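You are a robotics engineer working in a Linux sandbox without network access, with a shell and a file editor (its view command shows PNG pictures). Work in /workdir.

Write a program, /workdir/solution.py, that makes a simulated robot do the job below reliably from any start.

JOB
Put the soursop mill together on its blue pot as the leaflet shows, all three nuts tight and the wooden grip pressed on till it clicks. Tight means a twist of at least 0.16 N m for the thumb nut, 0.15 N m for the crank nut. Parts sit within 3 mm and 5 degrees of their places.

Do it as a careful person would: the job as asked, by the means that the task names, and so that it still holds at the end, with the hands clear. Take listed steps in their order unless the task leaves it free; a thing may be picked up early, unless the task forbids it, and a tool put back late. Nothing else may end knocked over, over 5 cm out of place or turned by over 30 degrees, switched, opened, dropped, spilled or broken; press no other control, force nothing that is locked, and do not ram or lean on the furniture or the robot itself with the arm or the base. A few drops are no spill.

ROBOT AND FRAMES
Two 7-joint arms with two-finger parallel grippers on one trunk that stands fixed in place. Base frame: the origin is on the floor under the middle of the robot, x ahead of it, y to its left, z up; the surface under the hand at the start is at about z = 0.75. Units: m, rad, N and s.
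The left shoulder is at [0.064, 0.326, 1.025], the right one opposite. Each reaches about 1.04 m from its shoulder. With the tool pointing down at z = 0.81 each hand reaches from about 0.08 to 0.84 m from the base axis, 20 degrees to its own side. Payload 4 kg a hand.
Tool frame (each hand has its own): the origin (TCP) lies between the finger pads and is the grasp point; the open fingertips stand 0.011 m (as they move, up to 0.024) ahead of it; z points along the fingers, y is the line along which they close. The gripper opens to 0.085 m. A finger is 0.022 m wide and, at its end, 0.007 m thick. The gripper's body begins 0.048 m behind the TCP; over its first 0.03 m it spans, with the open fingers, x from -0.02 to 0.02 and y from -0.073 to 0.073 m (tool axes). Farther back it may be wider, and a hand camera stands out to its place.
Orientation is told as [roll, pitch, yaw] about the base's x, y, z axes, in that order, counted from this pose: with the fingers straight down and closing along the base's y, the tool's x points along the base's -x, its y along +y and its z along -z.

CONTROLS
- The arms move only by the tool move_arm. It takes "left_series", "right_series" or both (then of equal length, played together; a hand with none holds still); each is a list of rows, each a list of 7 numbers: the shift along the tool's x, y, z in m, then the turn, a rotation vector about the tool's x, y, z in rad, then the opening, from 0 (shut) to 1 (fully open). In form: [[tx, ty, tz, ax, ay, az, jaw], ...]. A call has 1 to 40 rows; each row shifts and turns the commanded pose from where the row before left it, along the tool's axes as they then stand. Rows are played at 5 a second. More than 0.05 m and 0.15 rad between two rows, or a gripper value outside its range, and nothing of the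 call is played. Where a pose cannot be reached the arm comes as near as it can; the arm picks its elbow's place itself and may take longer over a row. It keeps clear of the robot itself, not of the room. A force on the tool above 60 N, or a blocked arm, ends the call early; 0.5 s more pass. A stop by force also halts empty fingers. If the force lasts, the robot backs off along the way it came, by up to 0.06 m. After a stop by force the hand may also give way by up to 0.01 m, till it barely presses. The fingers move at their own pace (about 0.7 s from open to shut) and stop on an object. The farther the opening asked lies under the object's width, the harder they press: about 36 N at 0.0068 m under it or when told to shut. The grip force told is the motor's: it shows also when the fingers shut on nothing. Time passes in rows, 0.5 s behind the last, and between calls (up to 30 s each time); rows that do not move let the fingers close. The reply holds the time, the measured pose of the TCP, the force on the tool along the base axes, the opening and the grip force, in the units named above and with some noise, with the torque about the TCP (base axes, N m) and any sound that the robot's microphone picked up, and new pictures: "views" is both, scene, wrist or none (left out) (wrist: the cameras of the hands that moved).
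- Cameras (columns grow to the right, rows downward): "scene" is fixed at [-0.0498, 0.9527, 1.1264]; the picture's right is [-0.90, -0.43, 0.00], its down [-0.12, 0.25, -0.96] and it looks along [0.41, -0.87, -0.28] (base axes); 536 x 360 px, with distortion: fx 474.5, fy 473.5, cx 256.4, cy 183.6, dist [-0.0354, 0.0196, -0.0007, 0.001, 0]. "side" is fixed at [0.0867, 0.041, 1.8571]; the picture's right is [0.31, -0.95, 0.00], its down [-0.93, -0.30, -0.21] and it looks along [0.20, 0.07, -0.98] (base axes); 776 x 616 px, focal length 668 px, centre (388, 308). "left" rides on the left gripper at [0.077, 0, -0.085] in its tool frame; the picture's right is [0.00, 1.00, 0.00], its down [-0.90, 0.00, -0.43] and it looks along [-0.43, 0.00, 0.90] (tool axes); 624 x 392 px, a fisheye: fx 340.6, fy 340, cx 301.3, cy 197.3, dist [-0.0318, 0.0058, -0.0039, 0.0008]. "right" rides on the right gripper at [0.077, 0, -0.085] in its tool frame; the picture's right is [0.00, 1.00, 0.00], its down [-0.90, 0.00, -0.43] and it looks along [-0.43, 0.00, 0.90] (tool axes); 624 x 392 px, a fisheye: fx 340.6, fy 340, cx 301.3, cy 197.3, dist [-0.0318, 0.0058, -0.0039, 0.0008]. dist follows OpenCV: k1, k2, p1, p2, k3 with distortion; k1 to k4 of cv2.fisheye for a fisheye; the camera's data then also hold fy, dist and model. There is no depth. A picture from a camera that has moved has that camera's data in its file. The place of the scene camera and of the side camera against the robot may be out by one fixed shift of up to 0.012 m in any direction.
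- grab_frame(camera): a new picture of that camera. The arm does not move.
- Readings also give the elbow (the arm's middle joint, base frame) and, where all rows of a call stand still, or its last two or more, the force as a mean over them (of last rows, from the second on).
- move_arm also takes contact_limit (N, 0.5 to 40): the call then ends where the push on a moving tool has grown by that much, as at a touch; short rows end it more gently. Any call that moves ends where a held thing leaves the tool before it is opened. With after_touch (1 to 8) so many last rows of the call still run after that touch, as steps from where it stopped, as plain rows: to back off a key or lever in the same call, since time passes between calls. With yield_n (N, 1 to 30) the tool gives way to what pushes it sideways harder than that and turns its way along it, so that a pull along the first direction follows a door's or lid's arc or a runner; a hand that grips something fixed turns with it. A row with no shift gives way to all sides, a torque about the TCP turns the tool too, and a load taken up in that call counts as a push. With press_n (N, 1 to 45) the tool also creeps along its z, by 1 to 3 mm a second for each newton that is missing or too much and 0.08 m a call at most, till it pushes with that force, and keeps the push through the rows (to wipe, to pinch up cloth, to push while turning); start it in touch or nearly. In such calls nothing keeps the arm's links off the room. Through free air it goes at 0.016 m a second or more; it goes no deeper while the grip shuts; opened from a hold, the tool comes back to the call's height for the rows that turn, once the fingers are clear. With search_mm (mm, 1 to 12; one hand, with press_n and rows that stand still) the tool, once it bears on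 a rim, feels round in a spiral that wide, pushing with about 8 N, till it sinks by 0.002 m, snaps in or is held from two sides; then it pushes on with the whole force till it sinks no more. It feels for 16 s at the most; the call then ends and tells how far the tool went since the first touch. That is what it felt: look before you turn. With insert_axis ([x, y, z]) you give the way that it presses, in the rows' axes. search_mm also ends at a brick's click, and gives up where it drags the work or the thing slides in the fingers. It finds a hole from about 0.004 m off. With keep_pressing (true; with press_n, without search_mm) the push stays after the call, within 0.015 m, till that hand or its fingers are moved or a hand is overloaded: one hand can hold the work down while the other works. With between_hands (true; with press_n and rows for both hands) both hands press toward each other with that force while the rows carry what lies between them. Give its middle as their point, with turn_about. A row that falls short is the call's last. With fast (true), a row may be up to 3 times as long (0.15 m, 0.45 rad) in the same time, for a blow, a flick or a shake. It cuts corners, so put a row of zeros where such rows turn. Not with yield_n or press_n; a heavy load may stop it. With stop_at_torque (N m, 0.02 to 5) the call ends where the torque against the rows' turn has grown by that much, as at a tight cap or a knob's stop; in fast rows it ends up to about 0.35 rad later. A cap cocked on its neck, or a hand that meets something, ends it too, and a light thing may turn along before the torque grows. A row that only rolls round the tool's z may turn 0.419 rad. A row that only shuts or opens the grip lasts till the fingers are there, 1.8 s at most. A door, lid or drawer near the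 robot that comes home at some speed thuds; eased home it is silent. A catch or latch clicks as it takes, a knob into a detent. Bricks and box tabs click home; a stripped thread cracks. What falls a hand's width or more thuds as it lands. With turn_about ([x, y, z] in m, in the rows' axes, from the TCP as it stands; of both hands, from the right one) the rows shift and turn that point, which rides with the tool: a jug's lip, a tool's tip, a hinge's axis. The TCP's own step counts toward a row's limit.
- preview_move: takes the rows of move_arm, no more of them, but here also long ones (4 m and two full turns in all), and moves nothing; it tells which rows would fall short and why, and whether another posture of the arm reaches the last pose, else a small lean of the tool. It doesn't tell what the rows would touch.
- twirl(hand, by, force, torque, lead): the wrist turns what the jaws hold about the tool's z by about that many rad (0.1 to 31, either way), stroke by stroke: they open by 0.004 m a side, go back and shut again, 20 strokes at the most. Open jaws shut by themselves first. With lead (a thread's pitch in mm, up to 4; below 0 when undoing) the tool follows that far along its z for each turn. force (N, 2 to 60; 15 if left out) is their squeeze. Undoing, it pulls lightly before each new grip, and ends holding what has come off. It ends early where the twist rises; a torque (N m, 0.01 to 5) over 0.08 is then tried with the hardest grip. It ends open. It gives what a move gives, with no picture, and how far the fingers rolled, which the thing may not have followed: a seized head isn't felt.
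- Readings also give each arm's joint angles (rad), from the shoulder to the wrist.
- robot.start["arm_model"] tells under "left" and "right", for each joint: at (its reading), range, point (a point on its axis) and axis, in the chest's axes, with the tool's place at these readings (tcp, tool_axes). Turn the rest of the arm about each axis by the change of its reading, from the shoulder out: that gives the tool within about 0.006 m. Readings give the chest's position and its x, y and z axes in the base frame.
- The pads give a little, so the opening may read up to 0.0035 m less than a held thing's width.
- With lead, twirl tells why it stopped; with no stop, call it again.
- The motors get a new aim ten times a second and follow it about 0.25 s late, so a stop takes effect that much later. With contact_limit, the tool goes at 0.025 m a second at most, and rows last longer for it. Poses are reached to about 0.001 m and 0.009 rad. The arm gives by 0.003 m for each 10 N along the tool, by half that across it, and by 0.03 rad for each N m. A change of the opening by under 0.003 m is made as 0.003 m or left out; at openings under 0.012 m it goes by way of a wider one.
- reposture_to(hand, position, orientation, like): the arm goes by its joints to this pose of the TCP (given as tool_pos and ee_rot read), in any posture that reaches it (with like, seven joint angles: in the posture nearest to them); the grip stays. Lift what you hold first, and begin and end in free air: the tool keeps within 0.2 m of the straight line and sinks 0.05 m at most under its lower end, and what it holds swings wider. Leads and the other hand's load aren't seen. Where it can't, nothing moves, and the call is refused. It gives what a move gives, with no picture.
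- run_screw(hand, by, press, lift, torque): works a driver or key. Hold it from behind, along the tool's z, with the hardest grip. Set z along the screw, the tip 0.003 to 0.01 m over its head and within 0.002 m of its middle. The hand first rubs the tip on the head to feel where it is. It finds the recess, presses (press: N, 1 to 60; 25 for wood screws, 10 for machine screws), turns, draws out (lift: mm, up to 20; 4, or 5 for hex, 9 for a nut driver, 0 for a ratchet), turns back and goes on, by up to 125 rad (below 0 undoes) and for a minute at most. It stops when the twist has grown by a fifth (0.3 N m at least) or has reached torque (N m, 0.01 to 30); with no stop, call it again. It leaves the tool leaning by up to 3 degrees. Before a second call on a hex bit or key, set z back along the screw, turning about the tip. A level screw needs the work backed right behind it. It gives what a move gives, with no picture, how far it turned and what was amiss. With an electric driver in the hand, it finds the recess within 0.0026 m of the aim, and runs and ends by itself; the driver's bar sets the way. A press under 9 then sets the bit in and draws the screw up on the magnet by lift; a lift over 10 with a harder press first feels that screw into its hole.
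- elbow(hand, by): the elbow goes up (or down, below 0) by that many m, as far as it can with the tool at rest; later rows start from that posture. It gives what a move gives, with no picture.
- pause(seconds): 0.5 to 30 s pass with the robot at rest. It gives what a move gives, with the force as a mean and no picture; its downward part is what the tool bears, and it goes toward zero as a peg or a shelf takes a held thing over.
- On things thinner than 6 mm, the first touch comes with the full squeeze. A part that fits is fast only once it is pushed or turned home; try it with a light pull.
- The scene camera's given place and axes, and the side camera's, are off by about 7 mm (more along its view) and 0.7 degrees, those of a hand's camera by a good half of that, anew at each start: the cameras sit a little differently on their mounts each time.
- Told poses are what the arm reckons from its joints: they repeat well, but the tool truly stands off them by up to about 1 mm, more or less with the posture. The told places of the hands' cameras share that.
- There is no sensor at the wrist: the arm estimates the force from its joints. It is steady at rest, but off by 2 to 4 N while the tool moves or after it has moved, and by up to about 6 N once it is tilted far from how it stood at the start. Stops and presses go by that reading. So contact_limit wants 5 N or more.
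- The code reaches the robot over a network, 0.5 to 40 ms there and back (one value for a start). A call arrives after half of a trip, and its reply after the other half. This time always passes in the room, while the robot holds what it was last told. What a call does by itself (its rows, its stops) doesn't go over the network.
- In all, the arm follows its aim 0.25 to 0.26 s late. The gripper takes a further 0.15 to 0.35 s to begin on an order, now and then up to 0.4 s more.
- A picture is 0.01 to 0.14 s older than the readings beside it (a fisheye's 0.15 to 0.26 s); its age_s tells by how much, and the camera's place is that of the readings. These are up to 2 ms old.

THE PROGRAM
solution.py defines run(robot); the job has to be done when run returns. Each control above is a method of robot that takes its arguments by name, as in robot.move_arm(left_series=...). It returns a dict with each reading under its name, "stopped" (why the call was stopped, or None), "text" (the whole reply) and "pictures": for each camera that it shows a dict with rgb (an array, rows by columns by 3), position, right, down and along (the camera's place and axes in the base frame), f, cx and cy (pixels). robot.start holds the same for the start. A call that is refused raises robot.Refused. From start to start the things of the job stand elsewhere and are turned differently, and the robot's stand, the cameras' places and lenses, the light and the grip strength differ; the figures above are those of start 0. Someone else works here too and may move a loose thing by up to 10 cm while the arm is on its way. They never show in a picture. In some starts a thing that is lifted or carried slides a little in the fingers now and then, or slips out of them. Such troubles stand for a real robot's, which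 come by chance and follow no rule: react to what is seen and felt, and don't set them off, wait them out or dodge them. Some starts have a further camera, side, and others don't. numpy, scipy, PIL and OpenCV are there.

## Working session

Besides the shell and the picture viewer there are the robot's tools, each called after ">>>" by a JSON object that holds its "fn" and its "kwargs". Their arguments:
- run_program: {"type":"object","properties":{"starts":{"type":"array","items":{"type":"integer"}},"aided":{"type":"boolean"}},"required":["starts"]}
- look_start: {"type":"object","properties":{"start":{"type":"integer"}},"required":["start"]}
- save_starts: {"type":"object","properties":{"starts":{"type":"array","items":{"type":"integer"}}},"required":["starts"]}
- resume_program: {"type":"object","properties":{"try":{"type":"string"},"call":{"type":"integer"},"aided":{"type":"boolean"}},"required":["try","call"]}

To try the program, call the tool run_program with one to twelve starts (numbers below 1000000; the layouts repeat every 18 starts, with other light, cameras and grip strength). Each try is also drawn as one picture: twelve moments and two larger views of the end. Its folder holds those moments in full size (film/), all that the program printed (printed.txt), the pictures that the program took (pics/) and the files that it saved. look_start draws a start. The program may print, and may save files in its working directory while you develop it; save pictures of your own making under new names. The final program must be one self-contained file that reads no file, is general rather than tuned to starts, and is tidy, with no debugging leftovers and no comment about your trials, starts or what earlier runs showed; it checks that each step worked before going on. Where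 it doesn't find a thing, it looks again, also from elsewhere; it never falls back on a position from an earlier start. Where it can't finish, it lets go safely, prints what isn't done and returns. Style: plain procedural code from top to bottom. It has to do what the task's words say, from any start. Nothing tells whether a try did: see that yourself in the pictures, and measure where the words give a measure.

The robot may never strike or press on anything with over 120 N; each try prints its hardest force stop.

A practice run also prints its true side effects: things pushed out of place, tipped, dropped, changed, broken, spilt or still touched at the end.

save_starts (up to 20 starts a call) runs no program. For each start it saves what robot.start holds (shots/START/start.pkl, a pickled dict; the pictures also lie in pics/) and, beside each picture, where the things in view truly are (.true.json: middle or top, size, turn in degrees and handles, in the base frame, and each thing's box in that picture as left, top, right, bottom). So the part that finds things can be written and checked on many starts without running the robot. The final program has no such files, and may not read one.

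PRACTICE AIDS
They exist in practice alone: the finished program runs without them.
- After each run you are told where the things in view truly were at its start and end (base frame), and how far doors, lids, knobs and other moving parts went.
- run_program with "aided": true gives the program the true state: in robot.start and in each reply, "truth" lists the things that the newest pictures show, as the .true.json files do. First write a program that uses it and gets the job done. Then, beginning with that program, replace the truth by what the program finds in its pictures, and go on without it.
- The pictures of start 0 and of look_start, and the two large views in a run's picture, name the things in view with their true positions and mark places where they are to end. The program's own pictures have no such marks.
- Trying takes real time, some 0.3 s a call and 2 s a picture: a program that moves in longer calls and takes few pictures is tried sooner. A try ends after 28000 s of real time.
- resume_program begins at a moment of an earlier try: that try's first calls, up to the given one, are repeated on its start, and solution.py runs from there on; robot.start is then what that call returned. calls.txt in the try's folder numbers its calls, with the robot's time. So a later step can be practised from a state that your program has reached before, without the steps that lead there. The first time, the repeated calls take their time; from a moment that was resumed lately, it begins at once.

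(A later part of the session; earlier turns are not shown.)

```bash
cd /workdir && cat src/a_head* src/f_arm*
```

```text
"""Assemble the soursop mill on its blue pot, in the order of the leaflet.

Parts are found with the hand cameras: colour and outline give a first guess, then the edges of a
3-D model are fitted to several views. A pose is a 4 x 4 matrix; units are m, rad, N and s.
"""
from types import SimpleNamespace

import cv2
import numpy as np
from scipy import ndimage
from scipy.spatial import cKDTree
from scipy.spatial.transform import Rotation

MM = 0.001
TABLE = 0.750
BOARD = 0.758
RAILS = 0.768
UP = np.array([0.0, 0.0, 1.0])
HANDS = ("left", "right")
BOARDS = ("left board", "right board")

S = SimpleNamespace()  # the robot, its last readings and what is known of the room


class Trouble(Exception):
    """A step did not work."""


# ---------------------------------------------------------------- poses

def unit(v):
    v = np.asarray(v, float)
    return v / (np.linalg.norm(v, axis=-1, keepdims=True) + 1e-12)


def wrap(angle, period=2 * np.pi):
    return (angle + period / 2) % period - period / 2


def heading(angle):
    return np.array([np.cos(angle), np.sin(angle), 0.0])


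def azimuth(v):
    return np.arctan2(v[1], v[0])


def pose(position=(0, 0, 0), turn=(0, 0, 0)):
    """A pose from a position and a rotation vector or matrix."""
    T = np.eye(4)
    turn = np.array(turn, float)
    T[:3, :3] = turn if turn.ndim == 2 else cv2.Rodrigues(turn)[0]
    T[:3, 3] = position
    return T


def inv(T):
    return pose(-T[:3, :3].T @ T[:3, 3], T[:3, :3].T)


def apply(T, points):
    return np.asarray(points) @ T[:3, :3].T + T[:3, 3]


def turn_of(T):
    return Rotation.from_matrix(T[:3, :3]).as_rotvec()


def shifted(T, by):
    return pose(T[:3, 3] + by, T[:3, :3])


def turned(T, turn, about):
    """T turned about a point of the base frame."""
    return pose(about, turn) @ pose(-np.asarray(about)) @ T


def tilt(T):
    return np.arccos(np.clip(T[2, 2], -1, 1))


def levelled(T, to=0.0):
    """T with its z axis set upright, or to this tilt, by the shortest turn."""
    return turned(T, unit(np.cross(T[:3, 2], UP) + 1e-7 * T[:3, 0]) * (tilt(T) - to), T[:3, 3])


def spun(T, angle):
    """T turned about its own z axis."""
    return T @ pose(turn=UP * angle)


def gap(A, B):
    return np.linalg.norm(A[:3, 3] - B[:3, 3])


# ---------------------------------------------------------------- arms

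DOWN = pose(turn=(0, np.pi, 0))
OPEN = 0.085
WRIST = 0.3094
CAMERA_SLANT = 0.4448
CAMERA = pose([0.0769, 0, -0.0844], (0, -CAMERA_SLANT, 0)) @ pose(turn=UP * np.pi / 2)


def note(reply):
    S.now.update(reply)
    S.clicked |= any(sound in str(reply.get("heard")) for sound in ("snap", "click"))
    return reply


def reading(hand, name):
    return np.array(S.now[f"{hand}_{name}"], float)


def lose_aim(hand):
    """After a call that moves the hand by its own lights, its pose has to stand in for its aim."""
    S.aim[hand], S.samples[hand] = tool(hand), 0


def tool(hand):
    """The measured pose of the TCP."""
    turn = Rotation.from_euler("xyz", reading(hand, "ee_rot")).as_matrix()
    return pose(reading(hand, "tool_pos"), turn @ DOWN[:3, :3])


def down_at(position, yaw=np.pi):
    return pose(position, UP * yaw) @ DOWN


HOME = {"left": down_at([0.36, 0.5, 1.15]), "right": down_at([0.36, -0.36, 1.15])}
EASY = np.array([0.2, 0.0, 1.2])  # a part is easy to stand up when its top points here


def other(hand):
    return HANDS[hand == "left"]


def width_of(hand):
    return float(reading(hand, "grip_width"))


def reach_of_tips(width):
    """How far the fingertips stand ahead of the TCP at this opening."""
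    return np.sqrt(0.05715 ** 2 - (width / 2 - 0.0049) ** 2) - 0.0321


def forward(hand, joints):
    """The tool's pose, and a point and the direction of each joint's axis."""
    model = S.arms[hand]
    R, t = np.eye(3), np.zeros(3)
    points, axes = [], []
    for axis, point, change in zip(model["axis"], model["point"], joints - model["at"]):
        points.append(R @ point + t)
        axes.append(R @ axis)
        R = R @ cv2.Rodrigues(axis * change)[0]
        t = points[-1] - R @ point
    chest = np.array(S.now["chest position"])
    return pose(R @ model["tcp"] + t + chest, R @ model["tool_axes"].T), np.array(points) + chest, np.array(axes)


def solve_joints(hand, goal, joints, free=np.ones(7)):
    """The joint angles that reach the goal with the least change, or None."""
    for _ in range(20):
        T, points, axes = forward(hand, joints)
        error = np.r_[goal[:3, 3] - T[:3, 3], 0.3 * turn_of(goal @ inv(T))]
        if np.abs(error).max() < 2e-4:
            return joints
        J = np.c_[np.cross(axes, T[:3, 3] - points), 0.3 * axes].T * free
        step = J.T @ np.linalg.solve(J @ J.T + 2e-5 * np.eye(6), error)
        joints = joints + step * min(1.0, 0.6 / np.abs(step).max())
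    return None


def links(points):
    """Points along the arm, given those of its joints."""
    return np.vstack([np.linspace(points[1], points[3], 8), np.linspace(points[3], points[5], 6), points[6]])


def allowed(hand, joints, margin=0.08):
    """Within the joints' ranges, with the elbow high, and the links off the wall, the trunk and the resting arm."""
    low, high = S.arms[hand]["range"].T
    if joints is None or (joints < low + margin).any() or (joints > high - margin).any():
        return False
    points = forward(hand, joints)[1]
    return (points[3:, 1].min() > S.wall + 0.075 and points[3:6, 2].min() > TABLE + 0.15 and points[5, 0] > 0.15
            and np.linalg.norm(links(points)[:, None] - S.resting[other(hand)], axis=2).min() > 0.09 + margin)


def shoulder(hand):
    return S.arms[hand]["point"][1] + S.now["chest position"]


def in_reach(hand, T):
    return 0.25 < np.linalg.norm(apply(T, -UP * WRIST) - shoulder(hand)) < 0.7325


def posture(hand, goal):
    """(strain, joints) of an easy elbow-up posture for the goal, or None."""
    if not in_reach(hand, goal):
        return None
    wrist = apply(goal, -UP * WRIST) - shoulder(hand)
    best = None
    for swivel in (0.0, 0.5, -0.5, 1.0, -1.0):
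        if best and best[0] < abs(swivel) + 0.3:
            break
        seed = np.array([azimuth(wrist) * S.arms[hand]["axis"][0, 2], 0.6, swivel, 1.4, 0.0, 1.1, 0.0])
        seed[6] = -turn_of(inv(forward(hand, seed)[0]) @ goal)[2]
        found = solve_joints(hand, goal, seed, np.array([1, 1, 0, 1, 1, 1, 1]))
        if found is None:
            continue
        for joints in (wrap(found), wrap(found * [1, 1, 1, 1, 1, -1, 1] + [0, 0, 0, 0, np.pi, 0, np.pi])):
            strain = (abs(swivel) + 0.5 * abs(joints[4]) + 4 * max(0, 0.35 - abs(joints[5]))
                      + 2 * max(0, abs(joints[6]) - 2.4) + 2 * max(0, 0.45 - joints[3]))
            if allowed(hand, joints) and (best is None or strain < best[0]):
                best = (strain, joints)
    return best


def between(A, B, count):
    """Even steps from A (left out) to B."""
    turn = turn_of(B @ inv(A))
    return [shifted(turned(A, turn * s, A[:3, 3]), (B[:3, 3] - A[:3, 3]) * s) for s in np.arange(1, count + 1) / count]


def step_count(A, B, shift=0.04, turn=0.13):
    return int(max(1, np.ceil(gap(A, B) / shift), np.ceil(np.linalg.norm(turn_of(inv(A) @ B)) / turn)))


def follow(hand, joints, goal):
    """The joints at the end of a straight move to the goal, or None if the arm cannot keep to it."""
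    start = forward(hand, joints)[0]
    for T in between(start, goal, step_count(start, goal, 0.06, 0.3)):
        joints = solve_joints(hand, T, joints)
        if not allowed(hand, joints, 0.04):
            return None
    return joints


# ---------------------------------------------------------------- keeping clear

def hand_boxes(width):
    """Boxes (low corner, high corner) around the half of the hand with y > 0, in the tool's frame."""
    y, tip = width / 2 / MM, reach_of_tips(width) / MM
    return MM * np.array([
        [[-11, y, tip - 38], [11, y + 7.5, tip]],
        [[-11, y, tip - 38], [11, y + 14, tip - 10]],
        [[-19, y, tip - 55], [19, y + 28, tip - 32]],
        [[-20, y * 0.8, -70], [20, max(y + 33, 54), tip - 52]],
        [[-20, 0, -100], [20, 64 + y / 4.5, -48]],
        [[-44, 0, -320], [44, 44, -70]],
        [[55, 0, -125], [100, 20, -66]],
        [[0, 0, -180], [95, 50, -120]]])


def hand_points(width, count=2):
    """A lattice of points in each of the hand's boxes, on both of its sides."""
    shares = np.indices([count] * 3).reshape(3, -1).T / (count - 1)
    low, high = hand_boxes(width).transpose(1, 0, 2)[:, :, None]
    half = low + shares * (high - low)
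    return np.stack([half, half * [1, -1, 1]], 1)


def floor_under(points, margin=0.002):
    """The height of the table, or of a board that is taken as wider by the margin, under each point."""
    height = np.full(len(points), TABLE)
    for name in BOARDS:
        if name in S.places:
            height[(np.abs(apply(inv(S.places[name]), points)[:, :2]) < np.add([0.154, 0.134], margin)).all(1)] = BOARD
    return height


def obstacles(*left_out):
    """Points on all the things whose places are known."""
    clouds = [apply(T, PARTS[name].cloud) for name, T in S.places.items() if name not in left_out + BOARDS]
    return np.vstack(clouds + [np.zeros((1, 3))])


def distance_to_hand(T, width, points):
    local = apply(inv(T), points)
    local = local[(np.abs(local[:, :2]) < 0.15).all(1) & (local[:, 2] < 0.08)]
    local[:, 1] = np.abs(local[:, 1])
    boxes = hand_boxes(width)
    outside = np.maximum(np.maximum(boxes[:, None, 0] - local, local - boxes[:, None, 1]), 0)
    return np.sqrt((outside ** 2).sum(2).min(initial=0.05 ** 2))


def clearance(T, width, points):
    """The least distance from the hand at T to the points, the wall and the table."""
    outer = apply(T, hand_points(width).reshape(-1, 3))
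    return min(distance_to_hand(T, width, points), outer[:, 1].min() - S.wall, (outer[:, 2] - floor_under(outer)).min())


def way_is_clear(hand, poses, margin=0.012):
    """Whether the hand, with what it holds, keeps off everything at each of the poses."""
    points = np.r_[obstacles(), apply(tool(other(hand)), hand_points(width_of(other(hand)), 5).reshape(-1, 3))]
    for T in poses:
        if clearance(T, width_of(hand), points) < margin:
            return False
        if S.held[hand]:
            load = apply(T @ S.held[hand].pose, PARTS[S.held[hand].name].cloud)
            near = points[(np.abs(points - load.mean(0)) < np.ptp(load, axis=0) + 0.03).all(1)]
            if load[:, 2].min() < BOARD + margin or len(near) and cKDTree(near).query(load[::3])[0].min() < margin:
                return False
    return True


# ---------------------------------------------------------------- moving

def check_load(hand):
    """Make sure that what the hand has taken is still between its fingers."""
    load = S.held[hand]
    if load and (width_of(hand) < max(0.5 * load.width, 0.001) or "left the tool" in (S.now["stopped"] or "")):
        S.held[hand] = None
        raise Trouble(f"the {load.name} slipped out of the fingers")


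def play(hand, poses, **options):
    """Take the hand through the poses, one row each. Returns why it was stopped, or None."""
    for first in range(0, len(poses), 40):
        rows = []
        for T in poses[first:first + 40]:
            step = inv(S.aim[hand]) @ T
            rows.append([*map(float, step[:3, 3]), *map(float, turn_of(step)), float(S.opening[hand] / OPEN)])
            S.aim[hand] = T
        reply = note(S.robot.move_arm(**{hand + "_series": rows}, views="none", **options))
        if reply["stopped"] or "press_n" in options or "yield_n" in options:
            lose_aim(hand)
        check_load(hand)
        if reply["stopped"]:
            return reply["stopped"]
    return None


def move(hand, goal, step=0.04, **options):
    """A straight move, with a short last row, which the arm follows most exactly. Returns why it was stopped."""
    start = S.aim[hand]
    count, fine = step_count(start, goal, step), step_count(start, goal, 0.004, 0.04)
    poses = between(start, goal, count)
    if fine > 2 * count:
        poses.insert(-1, between(start, goal, fine)[-2])
    return play(hand, poses, **options)


def rest(seconds=0.5):
    note(S.robot.pause(seconds=seconds))


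def glide(hand, goal, step=0.04):
    """A straight move through free air, ending at rest. The readings refine the aim, which is not told."""
    stopped = move(hand, goal, step)
    if stopped:
        raise Trouble(f"the {hand} hand met something: {stopped}")
    rest()
    S.samples[hand] = min(S.samples[hand] + 1, 4)
    S.aim[hand] = between(goal, tool(hand), S.samples[hand])[0]
    if gap(goal, tool(hand)) > 0.005:
        S.aim[hand] = tool(hand)
        raise Trouble(f"the {hand} hand fell short of {goal[:3, 3].round(3)}")


def set_opening(hand, width):
    """Open or shut the fingers; returns the width that they come to."""
    S.opening[hand] = float(np.clip(width, 0, OPEN))
    play(hand, [S.aim[hand]] * 3)
    return width_of(hand)


def prepare(hand, width):
    """Set the opening of the empty hand, after rising as far as the fingers need for that."""
    here, points = tool(hand), obstacles()
    rise = next((up for up in (0, 0.02, 0.04, 0.07) if clearance(shifted(here, UP * up), width, points) > 0.012), 0.1)
    if rise:
        glide(hand, shifted(S.aim[hand], UP * rise))
    set_opening(hand, width)


def swing(hand, goal, first, last, splits=2):
    """Go to the goal by the joints, from the first posture to the last; in halves where the arm refuses the whole."""
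    angles = Rotation.from_matrix(goal[:3, :3] @ DOWN[:3, :3]).as_euler("xyz")
    try:
        reply = note(S.robot.reposture_to(hand=hand, position=goal[:3, 3].tolist(), orientation=angles.tolist(),
                                          like=last.tolist()))
    except S.robot.Refused:
        middle = (first + last) / 2
        return (splits > 0 and swing(hand, forward(hand, middle)[0], first, middle, splits - 1)
                and swing(hand, goal, middle, last, splits - 1))
    lose_aim(hand)
    check_load(hand)
    if reply["stopped"]:
        raise Trouble(f"the {hand} arm met something: {reply['stopped']}")
    return True


def joint_way(first, last):
    return np.linspace(first, last, int(np.abs(last - first).max() / 0.06) + 3)[1:-1]


def travel(hand, goal):
    """Go to the goal in an easy posture, rising on the way as far as is needed; False if there is no clear way."""
    start, here = tool(hand), reading(hand, "joint angles")
    last = posture(hand, goal)
    if last is None:
        return False
    straight = follow(hand, here, goal) if step_count(start, goal) < 15 or gap(start, goal) < 0.1 else None
    if (straight is not None and np.abs(straight - last[1]).max() < 0.5
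            and way_is_clear(hand, between(start, goal, 2 * step_count(start, goal))[:-1])):
        glide(hand, goal)
        return True
    for height in min(start[2, 3], goal[2, 3]) + np.array([0, 0.03, 0.06, 0.1, 0.14, 0.19, 0.25]):
        raised, over = (shifted(T, UP * max(0, height - T[2, 3])) for T in (start, goal))
        first, second = follow(hand, here, raised), follow(hand, last[1], over)
        if gap(start, raised) < MM:
            first = here
        if first is None or second is None:
            continue
        if not way_is_clear(hand, [forward(hand, joints)[0] for joints in joint_way(first, second)] + between(goal, over, 4)):
            continue
        if gap(start, raised) > MM:
            glide(hand, raised)
        if swing(hand, over, first, second):
            glide(hand, goal) if gap(goal, over) > MM else rest()
            return True
        start, here = tool(hand), reading(hand, "joint angles")
    return False


def detour(hand, goal):
    """Swing to some posture, found by trial, from which the way to the goal is clear; False if there is none."""
    here, last = reading(hand, "joint angles"), posture(hand, goal)
    for spread in np.linspace(0.05, 0.6, 400 if last else 0):
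        via = here + (last[1] - here) * S.chance.uniform(0, 1, 7) + S.chance.normal(0, spread, 7)
        way = np.r_[joint_way(here, via), joint_way(via, last[1])]
        if (all(allowed(hand, joints, 0.02) for joints in [via, *way[len(way) // 4::3]])
                and way_is_clear(hand, (forward(hand, joints)[0] for joints in way[:-3]), 0.008)
                and swing(hand, forward(hand, via)[0], here, via)):
            return True
        here = reading(hand, "joint angles")
    return False


def go(hand, goal):
    """Travel to the goal, by a detour or by way of the hand's resting place if need be."""
    if not (travel(hand, goal) or detour(hand, goal) and travel(hand, goal)
            or (travel(hand, HOME[hand]) or detour(hand, HOME[hand])) and travel(hand, goal)):
        raise Trouble(f"no clear way for the {hand} hand to {goal[:3, 3].round(3)}")


def park(hand):
    if gap(tool(hand), HOME[hand]) > 0.02:
        go(hand, HOME[hand])


def begin(robot):
    S.robot, S.now = robot, dict(robot.start)
    S.arms = {hand: {key: np.array(value, float) for key, value in robot.start["arm_model"][hand].items()}
              for hand in HANDS}
    S.aim = {hand: tool(hand) for hand in HANDS}
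    S.samples = {hand: 0 for hand in HANDS}
    S.opening = {hand: OPEN for hand in HANDS}
    S.held = {hand: None for hand in HANDS}
    S.mount = {hand: np.eye(4) for hand in HANDS}
    S.places, S.mounted, S.fast, S.wrong, S.wall = {}, [], [], [], -0.49
    S.before, S.troubled, S.clicked = None, False, False
    S.searches, S.chance = dict.fromkeys(SEATS, 0), np.random.default_rng(0)
    S.resting = {hand: np.zeros((1, 3)) for hand in HANDS}
    S.resting = {hand: links(forward(hand, posture(hand, HOME[hand])[1])[1]) for hand in HANDS}
```

```bash
cd /workdir && cat src/g_look* src/h_find*
```

```text
# ---------------------------------------------------------------- looking

def mask_fingers(view, width):
    """Mark the pixels that the hand's own fingers hide."""
    for points in hand_points(width, 3)[:5].reshape(10, -1, 3):
        pixels = np.round(project(view, apply(view.tool, points))).astype(np.int32)
        cv2.fillConvexPoly(view.usable, cv2.convexHull(pixels), 0)
    view.usable[view.rgb.max(2) == 0] = 0
    view.usable = cv2.erode(view.usable, np.ones((5, 5), np.uint8), borderValue=0)


def without(view, things):
    """The view without the pixels that show these (name, pose)s."""
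    covered = np.zeros_like(view.usable)
    for name, T in things:
        part = PARTS[name]
        front = ((apply(inv(T), view.pose[:3, 3]) - part.triangles[:, 0]) * part.normals).sum(1) > 0
        for triangle in np.round(project(view, apply(T, part.triangles[front]))).astype(np.int32):
            cv2.fillConvexPoly(covered, triangle, 1)
    return SimpleNamespace(**{**vars(view), "usable": view.usable * (1 - cv2.dilate(covered, np.ones((5, 5))))})


def painted_out(views, *kept):
    """The views without the known things, save those named."""
    return [without(view, [thing for thing in S.places.items() if thing[0] not in kept + BOARDS]) for view in views]


def look(hand):
    """A view through the camera of the hand, which has to be at rest."""
    view = make_view(S.robot.grab_frame(camera=hand)["pictures"][hand], tool(hand), S.mount[hand])
    mask_fingers(view, width_of(hand))
    return view


def aimed_at(target, yaw, slant, distance):
    """The tool pose at which the camera looks at the target, at this slant from the vertical."""
    T = down_at((0, 0, 0), yaw) @ pose(turn=(0, CAMERA_SLANT - slant, 0))
    camera = T @ CAMERA
    return shifted(T, target - camera[:3, 2] * distance - camera[:3, 3])


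def look_at(hand, target, viewpoints, distance):
    """Views of the target from as near each (yaw, slant) as the arm and the room allow."""
    changes = sorted(((a, b, c) for a in (0, 0.35, -0.35, 0.7, -0.7) for b in (0, 0.2, -0.2, 0.4, -0.4)
                      for c in (0, 0.025, 0.05, 0.09)), key=lambda x: abs(x[0]) + 1.5 * abs(x[1]) + 9 * x[2])
    views = []
    for yaw, slant in viewpoints:
        for turn, lean, farther in changes:
            T = aimed_at(target, yaw + turn, slant + lean, distance + farther)
            if way_is_clear(hand, [T], 0.015) and travel(hand, T):
                views.append(look(hand))
                break
    return views


def circle(hand, target, distance):
    """Views from three sides with the hand upright over the target, so that the camera's errors cancel."""
    park(other(hand))
    if S.opening[hand] < 0.07:
        prepare(hand, OPEN)
    yaws = np.pi + np.array([-1.5, 0, 1.5]) * np.sign(tool(hand)[1, 0] or 1) * -1
    return look_at(hand, target, [(yaw, CAMERA_SLANT) for yaw in yaws], distance)


def survey(hand, again=0):
    """Views of the hand's half of the table from above; each time again, from other places."""
    park(other(hand))
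    side, views = 1 if hand == "left" else -1, []
    for x, y in ((0.36, 0.36), (0.58, 0.36), (0.58, 0.18), (0.56, 0.0), (0.36, 0.12)):
        target = [x, 0.05 + side * y, TABLE] + heading(2.4 * again) * [0.02, 0.06, 0] * (again > 0)
        if travel(hand, aimed_at(target, np.pi, 0.15, 0.39)):
            views.append(look(hand))
    return views


def calibrate(hand, overviews):
    """Measure how the camera sits on the hand, by the pot's rim; returns whether the views agree."""
    park(other(hand))
    tour = np.radians([(90, 5), (90, 40), (180, 30), (270, 40), (270, 5)])
    views = look_at(hand, apply(S.places["pot"], UP * 0.068), tour, 0.2)
    S.places["pot"], S.mount[hand] = fit_mount(hand, S.places["pot"], views)
    for view in overviews:
        view.pose = view.tool @ CAMERA @ S.mount[hand]
    agreeing = [view for view in overviews if match("rim", S.places["pot"], [view], spread=3) > 0.3]
    S.places["pot"], S.mount[hand] = fit_mount(hand, S.places["pot"], views + agreeing)
    for view in overviews:
        view.pose = view.tool @ CAMERA @ S.mount[hand]
    return len(views) >= 3 and min(match("rim", S.places["pot"], [view]) for view in views) > 0.35


# ---------------------------------------------------------------- how a part lies

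WAYS = {  # degrees: the tilts at which a part rests on a flat top, others at which it may be found, and its spins
    "left board": ([0], [], range(-32, 33, 4)), "right board": ([0], [], range(-32, 33, 4)),
    "leaflet": ([0], [], range(-24, 25, 2)), "hopper": ([0], [], range(0, 180, 6)),
    "sieve": ([0], [10, 20], [0]), "rotor": ([0], [15, 30, 45, 105], range(0, 180, 15)),
    "spring": ([0, 90], [], [0]), "bush": ([0, 90], [15, 30, 45, 65], [0]), "bar": ([0], [], range(0, 180, 5)),
    "first thumb nut": ([0, 180], [25, 45, 65, 90, 135], [0]), "second thumb nut": ([0, 180], [25, 45, 65, 90, 135], [0]),
    "crank": ([0, 90], [18, 36, 165], range(0, 360, 12)), "crank nut": ([0], [25, 45, 65, 90, 140, 170], [0, 30]),
    "grip": ([0, 85], [68, 102], [0]),
}


def lying_poses(name, lean):
    """Poses in which the part may lie on the plane z = 0 at this tilt, with its middle over the origin."""
    part, poses = PARTS[name], []
    for way in np.linspace(0, 2 * np.pi, max(1, round(24 * np.sin(lean))), endpoint=False):
        for spin in np.radians(WAYS[name][2]):
            T = pose(turn=heading(way) * lean) @ pose(turn=UP * spin)
            height = apply(T, part.cloud)[:, 2]
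            if name != "crank" or np.ptp(height) < 0.045:
                poses.append(shifted(T, -apply(T, part.middle) * [1, 1, 0] - UP * min(0, height.min())))
    return poses


def edge_field(view, blur):
    """The view's edge directions, spread over the pixels near them."""
    field = cv2.GaussianBlur(view.edges * view.usable[..., None], (0, 0), blur)
    return field / (np.hypot(field[..., :1], field[..., 1:]) + np.float32(0.5 / blur + 0.1))


def best_shifted(part, poses, views, step, reach, heights, keep):
    """The few of the poses that suit the views best, each shifted to where it suits them best."""
    side = np.arange(-round(reach / step), round(reach / step) + 1) * step
    shifts = np.stack(np.meshgrid(side, side, heights), -1).reshape(-1, 3)
    middle = apply(poses[0], part.middle)
    fields = [edge_field(view, max(0.8, 0.8 * step * view.focal[0] / np.linalg.norm(middle - view.pose[:3, 3])))
              for view in views]
    moves = [project(view, middle + shifts) - project(view, middle) for view in views]
    found = []
    for T in poses:
        scores = []
        for view, field, move in zip(views, fields, moves):
            index, weights = contour(part, T, view, 48)
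            pixels, n = pixels_and_normals(view, apply(T, part.points[index]), part.tangents[index] @ T[:3, :3].T)
            wanted = np.c_[n[:, 0] ** 2 - n[:, 1] ** 2, 2 * n[:, 0] * n[:, 1]] * (weights / (weights.sum() + 0.1))[:, None]
            scores.append(sample(field, pixels + move[:, None]).reshape(len(move), -1) @ wanted.ravel())
        scores = np.sqrt(np.maximum(scores, 0) + 0.05).sum(0)
        found.append((scores.max(), shifted(T, shifts[scores.argmax()])))
    return [T for _, T in sorted(found, key=lambda x: -x[0])[:keep]]


def misfit(name, T):
    """How far the part at T would float over all that could bear it, or be sunk in the table or a board."""
    points = apply(T, PARTS[name].cloud)
    height = (points[:, 2] - floor_under(points, -0.003)).min()
    if height < 0.003:
        return -height
    return min(height, cKDTree(points).query(obstacles(name), distance_upper_bound=0.02)[0].min())


def merit(name, T, views):
    """How well the pose suits every one of the views, and what the part lies on."""
    scores = [match(name, T, [view]) for view in views]
    return (match(name, T, views) + np.mean(np.sqrt(scores)) ** 2) / 2 - 15 * max(0, misfit(name, T) - 0.003)


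def scan(name, views, point, reach, levels=(TABLE, BOARD, RAILS)):
    """(merit, pose) of the part's likeliest pose with its middle near the point, at or a little over a level."""
    part, (resting, leaning, _) = PARTS[name], WAYS[name]
    step = float(np.clip(part.radius / 12, 0.0015, 0.008))
    spread = max(1.5, 1.2 * step * max(view.focal[0] / np.linalg.norm(point - view.pose[:3, 3]) for view in views))

    def fitted(poses, tipping, bonus=0.0):
        slack = [0.01, 0.01, 0.0003 + tipping / 30, tipping, tipping, 0.3]
        poses = [fit(name, T, views, slack, np.geomspace(spread, 1, 7)) for T in poses]
        return max(((merit(name, T, views) + bonus, T) for T in poses), key=lambda x: x[0])

    found = []
    for lean in resting + leaning:
        poses = [shifted(T, [point[0], point[1], levels[0]]) for T in lying_poses(name, np.radians(lean))]
        if lean in leaning:
            found.append(fitted(best_shifted(part, poses, views, step, reach, np.arange(0, 0.013, 0.004), 3), 0.3))
        for level in levels * (lean in resting):
            found.append(fitted(best_shifted(part, poses, views, step, reach, [level - levels[0]], 2), 0.002, 0.05))
    best = max(found, key=lambda x: x[0])
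    if leaning:
        middle, tips = apply(best[1], part.middle), np.radians(np.arange(-18, 19, 6))
        poses = [turned(best[1], best[1][:3, :3] @ [a, b, 0], middle) for a in tips for b in tips]
        found.append(fitted(best_shifted(part, poses, views, step / 2, 2.5 * step, step * np.arange(-2.5, 2.6, 0.5), 4), 0.3))
    return max(found, key=lambda x: x[0])


def recognise(name, views, point, reach):
    """As scan, but of less merit where the other kind of brass part suits the views better."""
    score, T = scan(name, views, point, reach)
    rival = {"bush": "first thumb nut", "first thumb nut": "bush", "second thumb nut": "bush"}.get(name)
    if rival and score > 0.3 and rival not in S.mounted and (name == "bush" or rival not in S.places):
        score -= 2 * max(0, scan(rival, views, apply(T, PARTS[name].middle), 0.005)[0] - score)
    if name == "hopper":
        T = fit(name, best_spin("ears", T, views, [(PARTS[name], T)], 90), views, [0.001, 0.001, 0.0003, 0.002, 0.002, 0.05])
    if name in ("spring", "bush") and T[:3, 2] @ (EASY - T[:3, 3]) < 0:
        T = T @ pose(2 * PARTS[name].middle, (0, np.pi, 0))
    if len(WAYS[name][2]) == 1:
        T = spun(T, azimuth(T[2, :2]))
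    return score, T


# ---------------------------------------------------------------- where the parts are

CELL = 0.002
GRID = np.stack(np.meshgrid(np.arange(0.2, 0.92, CELL), np.arange(-0.8, 0.7, CELL), indexing="ij"), -1)


def cells_at(z):
    return np.dstack([GRID, np.full(GRID.shape[:2], z)])


def ramp(value, low, high):
    return np.clip((value - low) / (high - low), 0, 1)


def tones(rgb):
    """Logarithms of red over green, of green over blue, and of brightness."""
    r, g, b = np.log(rgb + 8).transpose(2, 0, 1)
    return np.dstack([r - g, g - b, np.maximum(np.maximum(r, g), b)])


def likeness(view, look_of):
    """For each pixel, how much it has this look (0 to 1). Colours are judged against the table's wood."""
    tone = tones(view.smooth)
    pixels = project(view, cells_at(TABLE)[65:300:4, 150:690:4])
    table = sample(tone, pixels[in_sight(view, pixels)])
    warm = table[(table[:, 0] > 0.12) & (table[:, 0] < 0.45)]
    red, yellow, light = (tone - (np.median(warm, axis=0) if len(warm) > 20 else [0.24, 0.32, 5.0])).transpose(2, 0, 1)
    grey = ramp(-red, 0.04, 0.14) * ramp(-yellow, 0.0, 0.12)
    slope = np.sqrt(sum(cv2.Sobel(tone, cv2.CV_32F, *order, scale=1 / 8) ** 2 for order in ((1, 0), (0, 1))) @ np.ones(3, np.float32))
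    shade = cv2.medianBlur(np.uint8(np.clip(light * 80 + 150, 0, 255)), 31) / 80 - 150 / 80 - light
    alone = ramp(-cv2.blur(grey, (41, 41)), -0.55, -0.3)
    return {"busy": ramp(slope, 0.015, 0.06),
            "metal": ramp(slope, 0.015, 0.06) * cv2.dilate(grey, np.ones((3, 3))),
            "pale": grey * ramp(light, -0.3, -0.05) * ramp(red, -0.5, -0.35),
            "dark": grey * ramp(-light, 0.2, 0.6),
            "steel": grey * np.maximum(ramp(shade, 0.0, 0.3), alone) * ramp(cv2.blur(slope, (3, 3)), 0.02, 0.08),
            "navy": ramp(-yellow, 0.2, 0.4) * ramp(-light, 0.1, 0.5),
            "blue": ramp(-yellow, 0.45, 0.6) * ramp(-red, 0.35, 0.5),
            "red": ramp(red, 0.4, 0.7),
            "brown": ramp(red - 0.3 * yellow, 0.04, 0.12) * ramp(-red, -0.45, -0.3),
            "brass": ramp(yellow - 1.5 * red, 0.12, 0.35) * ramp(yellow, -0.15, 0.05)}[look_of]


def seen_from_above(views, images, z):
    """The mean of the images, redrawn on the level plane at height z, and how well each cell of it is seen."""
    total, weight = 0, 0
    for view, image in zip(views, images):
        pixels, rays = project(view, cells_at(z)), cells_at(z) - view.pose[:3, 3]
        good = in_sight(view, pixels) * ramp(-unit(rays)[..., 2], 0.5, 0.85)
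        total, weight = total + sample(image, pixels) * good, weight + good
    return (total / (weight + 1e-6)).astype(np.float32), np.minimum(weight * 3, 1).astype(np.float32)


def off_board_edges(z):
    cells = cells_at(z).reshape(-1, 3)
    return (floor_under(cells, -0.006) == floor_under(cells, 0.008)).reshape(GRID.shape[:2])


def find_table(views):
    """The cells of the table's top before the leaflet. The wall stands at its right edge."""
    busy, seen = seen_from_above(views, [likeness(view, "busy") for view in views], TABLE)
    x, y = GRID[..., 0], GRID[..., 1]
    middle = S.places["right board"][:2, 3]
    edges = []
    for axis, span in enumerate((np.abs(y - middle[1] - 0.35) < 0.5, np.abs(x - middle[0] - 0.05) < 0.2)):
        weight = seen * span * off_board_edges(TABLE)
        line, share = GRID[..., axis].mean(1 - axis), (busy * weight).sum(1 - axis) / (weight.sum(1 - axis) + 10)
        edges.append(max(line[(share > 0.6) & (line < middle[axis] - 0.13)], default=middle[axis] - 0.2))
    S.wall = edges[1] - 0.008
    return ((x > edges[0] + 0.004) & (y > edges[1] + 0.004) & (y < edges[1] + 1.23)
            & (apply(inv(S.places["leaflet"]), cells_at(TABLE))[..., 0] < -0.105))


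def contrast(value, seen, outline):
    """For each cell, by how much the value is greater inside an outline laid on it than just around that."""
    means = []
    for kernel in (outline <= 0, (outline > 0) & (outline < 0.012)):
        total, weight = (cv2.filter2D(image, -1, kernel / kernel.sum(), borderType=0) for image in (value * seen, seen))
        means.append(total / (0.5 + 0.5 * weight))
    return cv2.GaussianBlur(means[0] - 0.7 * means[1], (0, 0), 1)


SIGNS = {  # a thing's look, the height at which that shows, and where: half sides of an oblong, radii from and to around it
    "pot": ("navy", 0.818, 0, 0, 0.073, 0.081), "leaflet": ("pale", TABLE, 0.012, 0.21, 0, 0),
    "left board": ("pale", BOARD, 0.154, 0.134, 0, 0), "right board": ("pale", BOARD, 0.154, 0.134, 0, 0),
    "hopper": ("metal", 0.8235, 0, 0, 0.075, 0.085), "sieve": ("metal", 0.761, 0, 0, 0, 0.046),
    "rotor": ("red", 0.768, 0, 0, 0, 0.045), "bar": ("blue", 0.772, 0.1, 0.012, 0, 0),
    "grip": ("brown", 0.771, 0, 0, 0, 0.016), "crank nut": ("dark", 0.769, 0, 0, 0, 0.013),
    "bush": ("brass", 0.763, 0, 0, 0, 0.011), "first thumb nut": ("brass", 0.769, 0, 0, 0, 0.012),
    "second thumb nut": ("brass", 0.769, 0, 0, 0, 0.012), "spring": ("steel", 0.767, 0, 0, 0, 0.009),
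    "crank": ("metal", 0.768, 0.028, 0, 0, 0.017),
}


def likely_spots(name, views, where):
    """(likelihood, pose on the table)s, the likeliest first, at which the views show something with the thing's look."""
    look_of, z, a, b, inner, outer = SIGNS[name]
    value, seen = seen_from_above(views, [likeness(view, look_of) for view in views], z)
    if look_of == "metal":
        seen *= off_board_edges(z)
    if look_of in ("metal", "steel"):
        big = obstacles(name, *(set(PARTS) - {"pot", "hopper", "rotor", "bar"}))
        seen *= (cKDTree(big[:, :2]).query(GRID, distance_upper_bound=0.008)[0] > 1) * ndimage.binary_erosion(where, iterations=4)
    size = np.hypot(a, b) + outer
    x, y = (np.indices([2 * round(size / CELL) + 15] * 2) - round(size / CELL) - 7) * CELL
    yaws = np.radians([spin for spin in WAYS[name][2] if spin < 180] if a else [0])
    away = [np.hypot(np.maximum(abs(x * c + y * s) - a, 0), np.maximum(abs(y * c - x * s) - b, 0)) for c, s, _ in map(heading, yaws)]
    scores = np.array([contrast(value, seen, np.maximum(inner - d, d - outer)) for d in away]) * where
    score = scores.max(0)
    peaks = (score == ndimage.maximum_filter(score, int(max(size, 0.02) / CELL) | 1)) & (score > max(0.02, 0.5 * score.max()))
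    return [(score[i, j] / score.max(), pose([*GRID[i, j], TABLE], UP * yaws[scores[:, i, j].argmax()]))
            for i, j in sorted(np.argwhere(peaks), key=lambda ij: -score[tuple(ij)])]


def best_views(views, point, count=3):
    """The views that show the point best."""
    def quality(view):
        ring = point + 0.02 * np.array([heading(a) for a in range(6)] + [np.zeros(3)])
        return in_sight(view, project(view, ring)).mean() / np.linalg.norm(point - view.pose[:3, 3]) ** 2

    return [view for view in sorted(views, key=quality, reverse=True)[:count] if quality(view) > 0]


def middle_of(name):
    return apply(S.places[name], PARTS[name].middle)


def take_stock(views, wanted=None, afresh=False):
    """Find each loose part, the wanted one first, that is not known or no longer where it was."""
    loose = sorted((name for name in SIGNS if name in SEATS and name not in S.mounted), key=lambda name: name != wanted)
    for name in loose:
        if name in S.places and (afresh and PARTS[name].radius < 0.045
                                 or match(name, S.places[name], best_views(views, middle_of(name)), spread=2) < 0.3):
            del S.places[name]
    for name in (name for name in loose if name not in S.places):
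        unexplained, best = painted_out(views), 0.0
        for likely, spot in likely_spots(name, unexplained, S.table)[:5]:
            point = apply(spot, UP * (SIGNS[name][1] - TABLE))
            own_side = (point[1] > S.places["pot"][1, 3]) == (SEATS[name][0] == "left")
            near, bonus = best_views(unexplained, point), 0.5 * likely * (name != "bush") + 0.35 * own_side
            if near and best < bonus + 0.55 and not any(n == name and np.hypot(*(point - p)[:2]) < 0.02 for n, p in S.wrong):
                score, T = recognise(name, near, point, 0.008 + 0.4 * min(PARTS[name].radius, 0.05))
                if score > 0.25 and score + bonus > best:
                    best, S.places[name] = score + bonus, T


def find_fittings(views):
    """Find the boards, the leaflet and the table's edges; returns whether they were seen."""
    x, y = (GRID - S.places["pot"][:2, 3]).transpose(2, 0, 1)
    for name, where in zip((*BOARDS, "leaflet"), (y > 0.15, y < -0.15, (x > 0.09) & (np.abs(y) < 0.25))):
        spots = likely_spots(name, views, where & (x < 0.1 + 0.3 * (name == "leaflet")))
        if not spots:
            return False
        S.places[name] = spots[0][1] @ pose([0.085, 0, 0]) if name == "leaflet" else fit(
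            name, spots[0][1], views, [0.01, 0.01, 1e-4, 1e-4, 1e-4, 0.1], (6, 5, 4, 3, 2, 1.5, 1))
    S.places["stands"] = S.places["right board"]
    S.table = find_table(painted_out(views))
    return all(match(name, S.places[name], best_views(views, middle_of(name))) > 0.2 for name in BOARDS)


def look_round():
    """Find the pot, set the cameras right by it, and find everything else."""
    for again in range(3):
        overviews = {hand: survey(hand, again) for hand in HANDS}
        views = overviews["left"] + overviews["right"]
        spots = likely_spots("pot", views, (np.abs(GRID - [0.53, 0.03]) < [0.25, 0.35]).all(2))
        if spots:
            S.places["pot"] = spots[0][1]
            if all(calibrate(hand, overviews[hand]) for hand in HANDS[::-1]) and find_fittings(views):
                take_stock(views)
                return True
    raise Trouble("the pot and the boards were not made out")


def locate(hand, name):
    """Measure from close by how a loose part and its neighbours lie; search the table if it is not there."""
    for again in range(4):
        if name in S.places:
            point, distance = middle_of(name), 0.14 + 0.9 * PARTS[name].radius
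            views = circle(hand, point, distance)
            if len(views) < 2:
                views += circle(other(hand), point, distance)
            score, T = recognise(name, painted_out(views, name), point, 0.012) if views else (0, None)
            if score > 0.33:
                S.places[name] = T
                for near in neighbours(name, 0.05):
                    if match(near, S.places[near], painted_out(views, near)) < 0.4:
                        score, T = recognise(near, painted_out(views, near), middle_of(near), 0.008)
                        S.places[near] = T if score > 0.4 else S.places[near]
                return
            del S.places[name]
            S.wrong.append((name, point))
        S.searches[name] += 1
        if S.searches[name] > 7:
            break
        take_stock(survey(other(hand), again) + survey(hand, again), name, again > 0)
    S.wrong.clear()
    raise Trouble(f"the {name} was not found")


def neighbours(name, within):
    """The loose parts that lie within this distance of a part, the nearest first."""
    own = cKDTree(apply(S.places[name], PARTS[name].cloud))
    distance = {near: own.query(apply(T, PARTS[near].cloud))[0].min() for near, T in S.places.items()
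                if near in SEATS and near not in S.mounted and near != name}
    return [near for near in sorted(distance, key=distance.get) if distance[near] < within]
```

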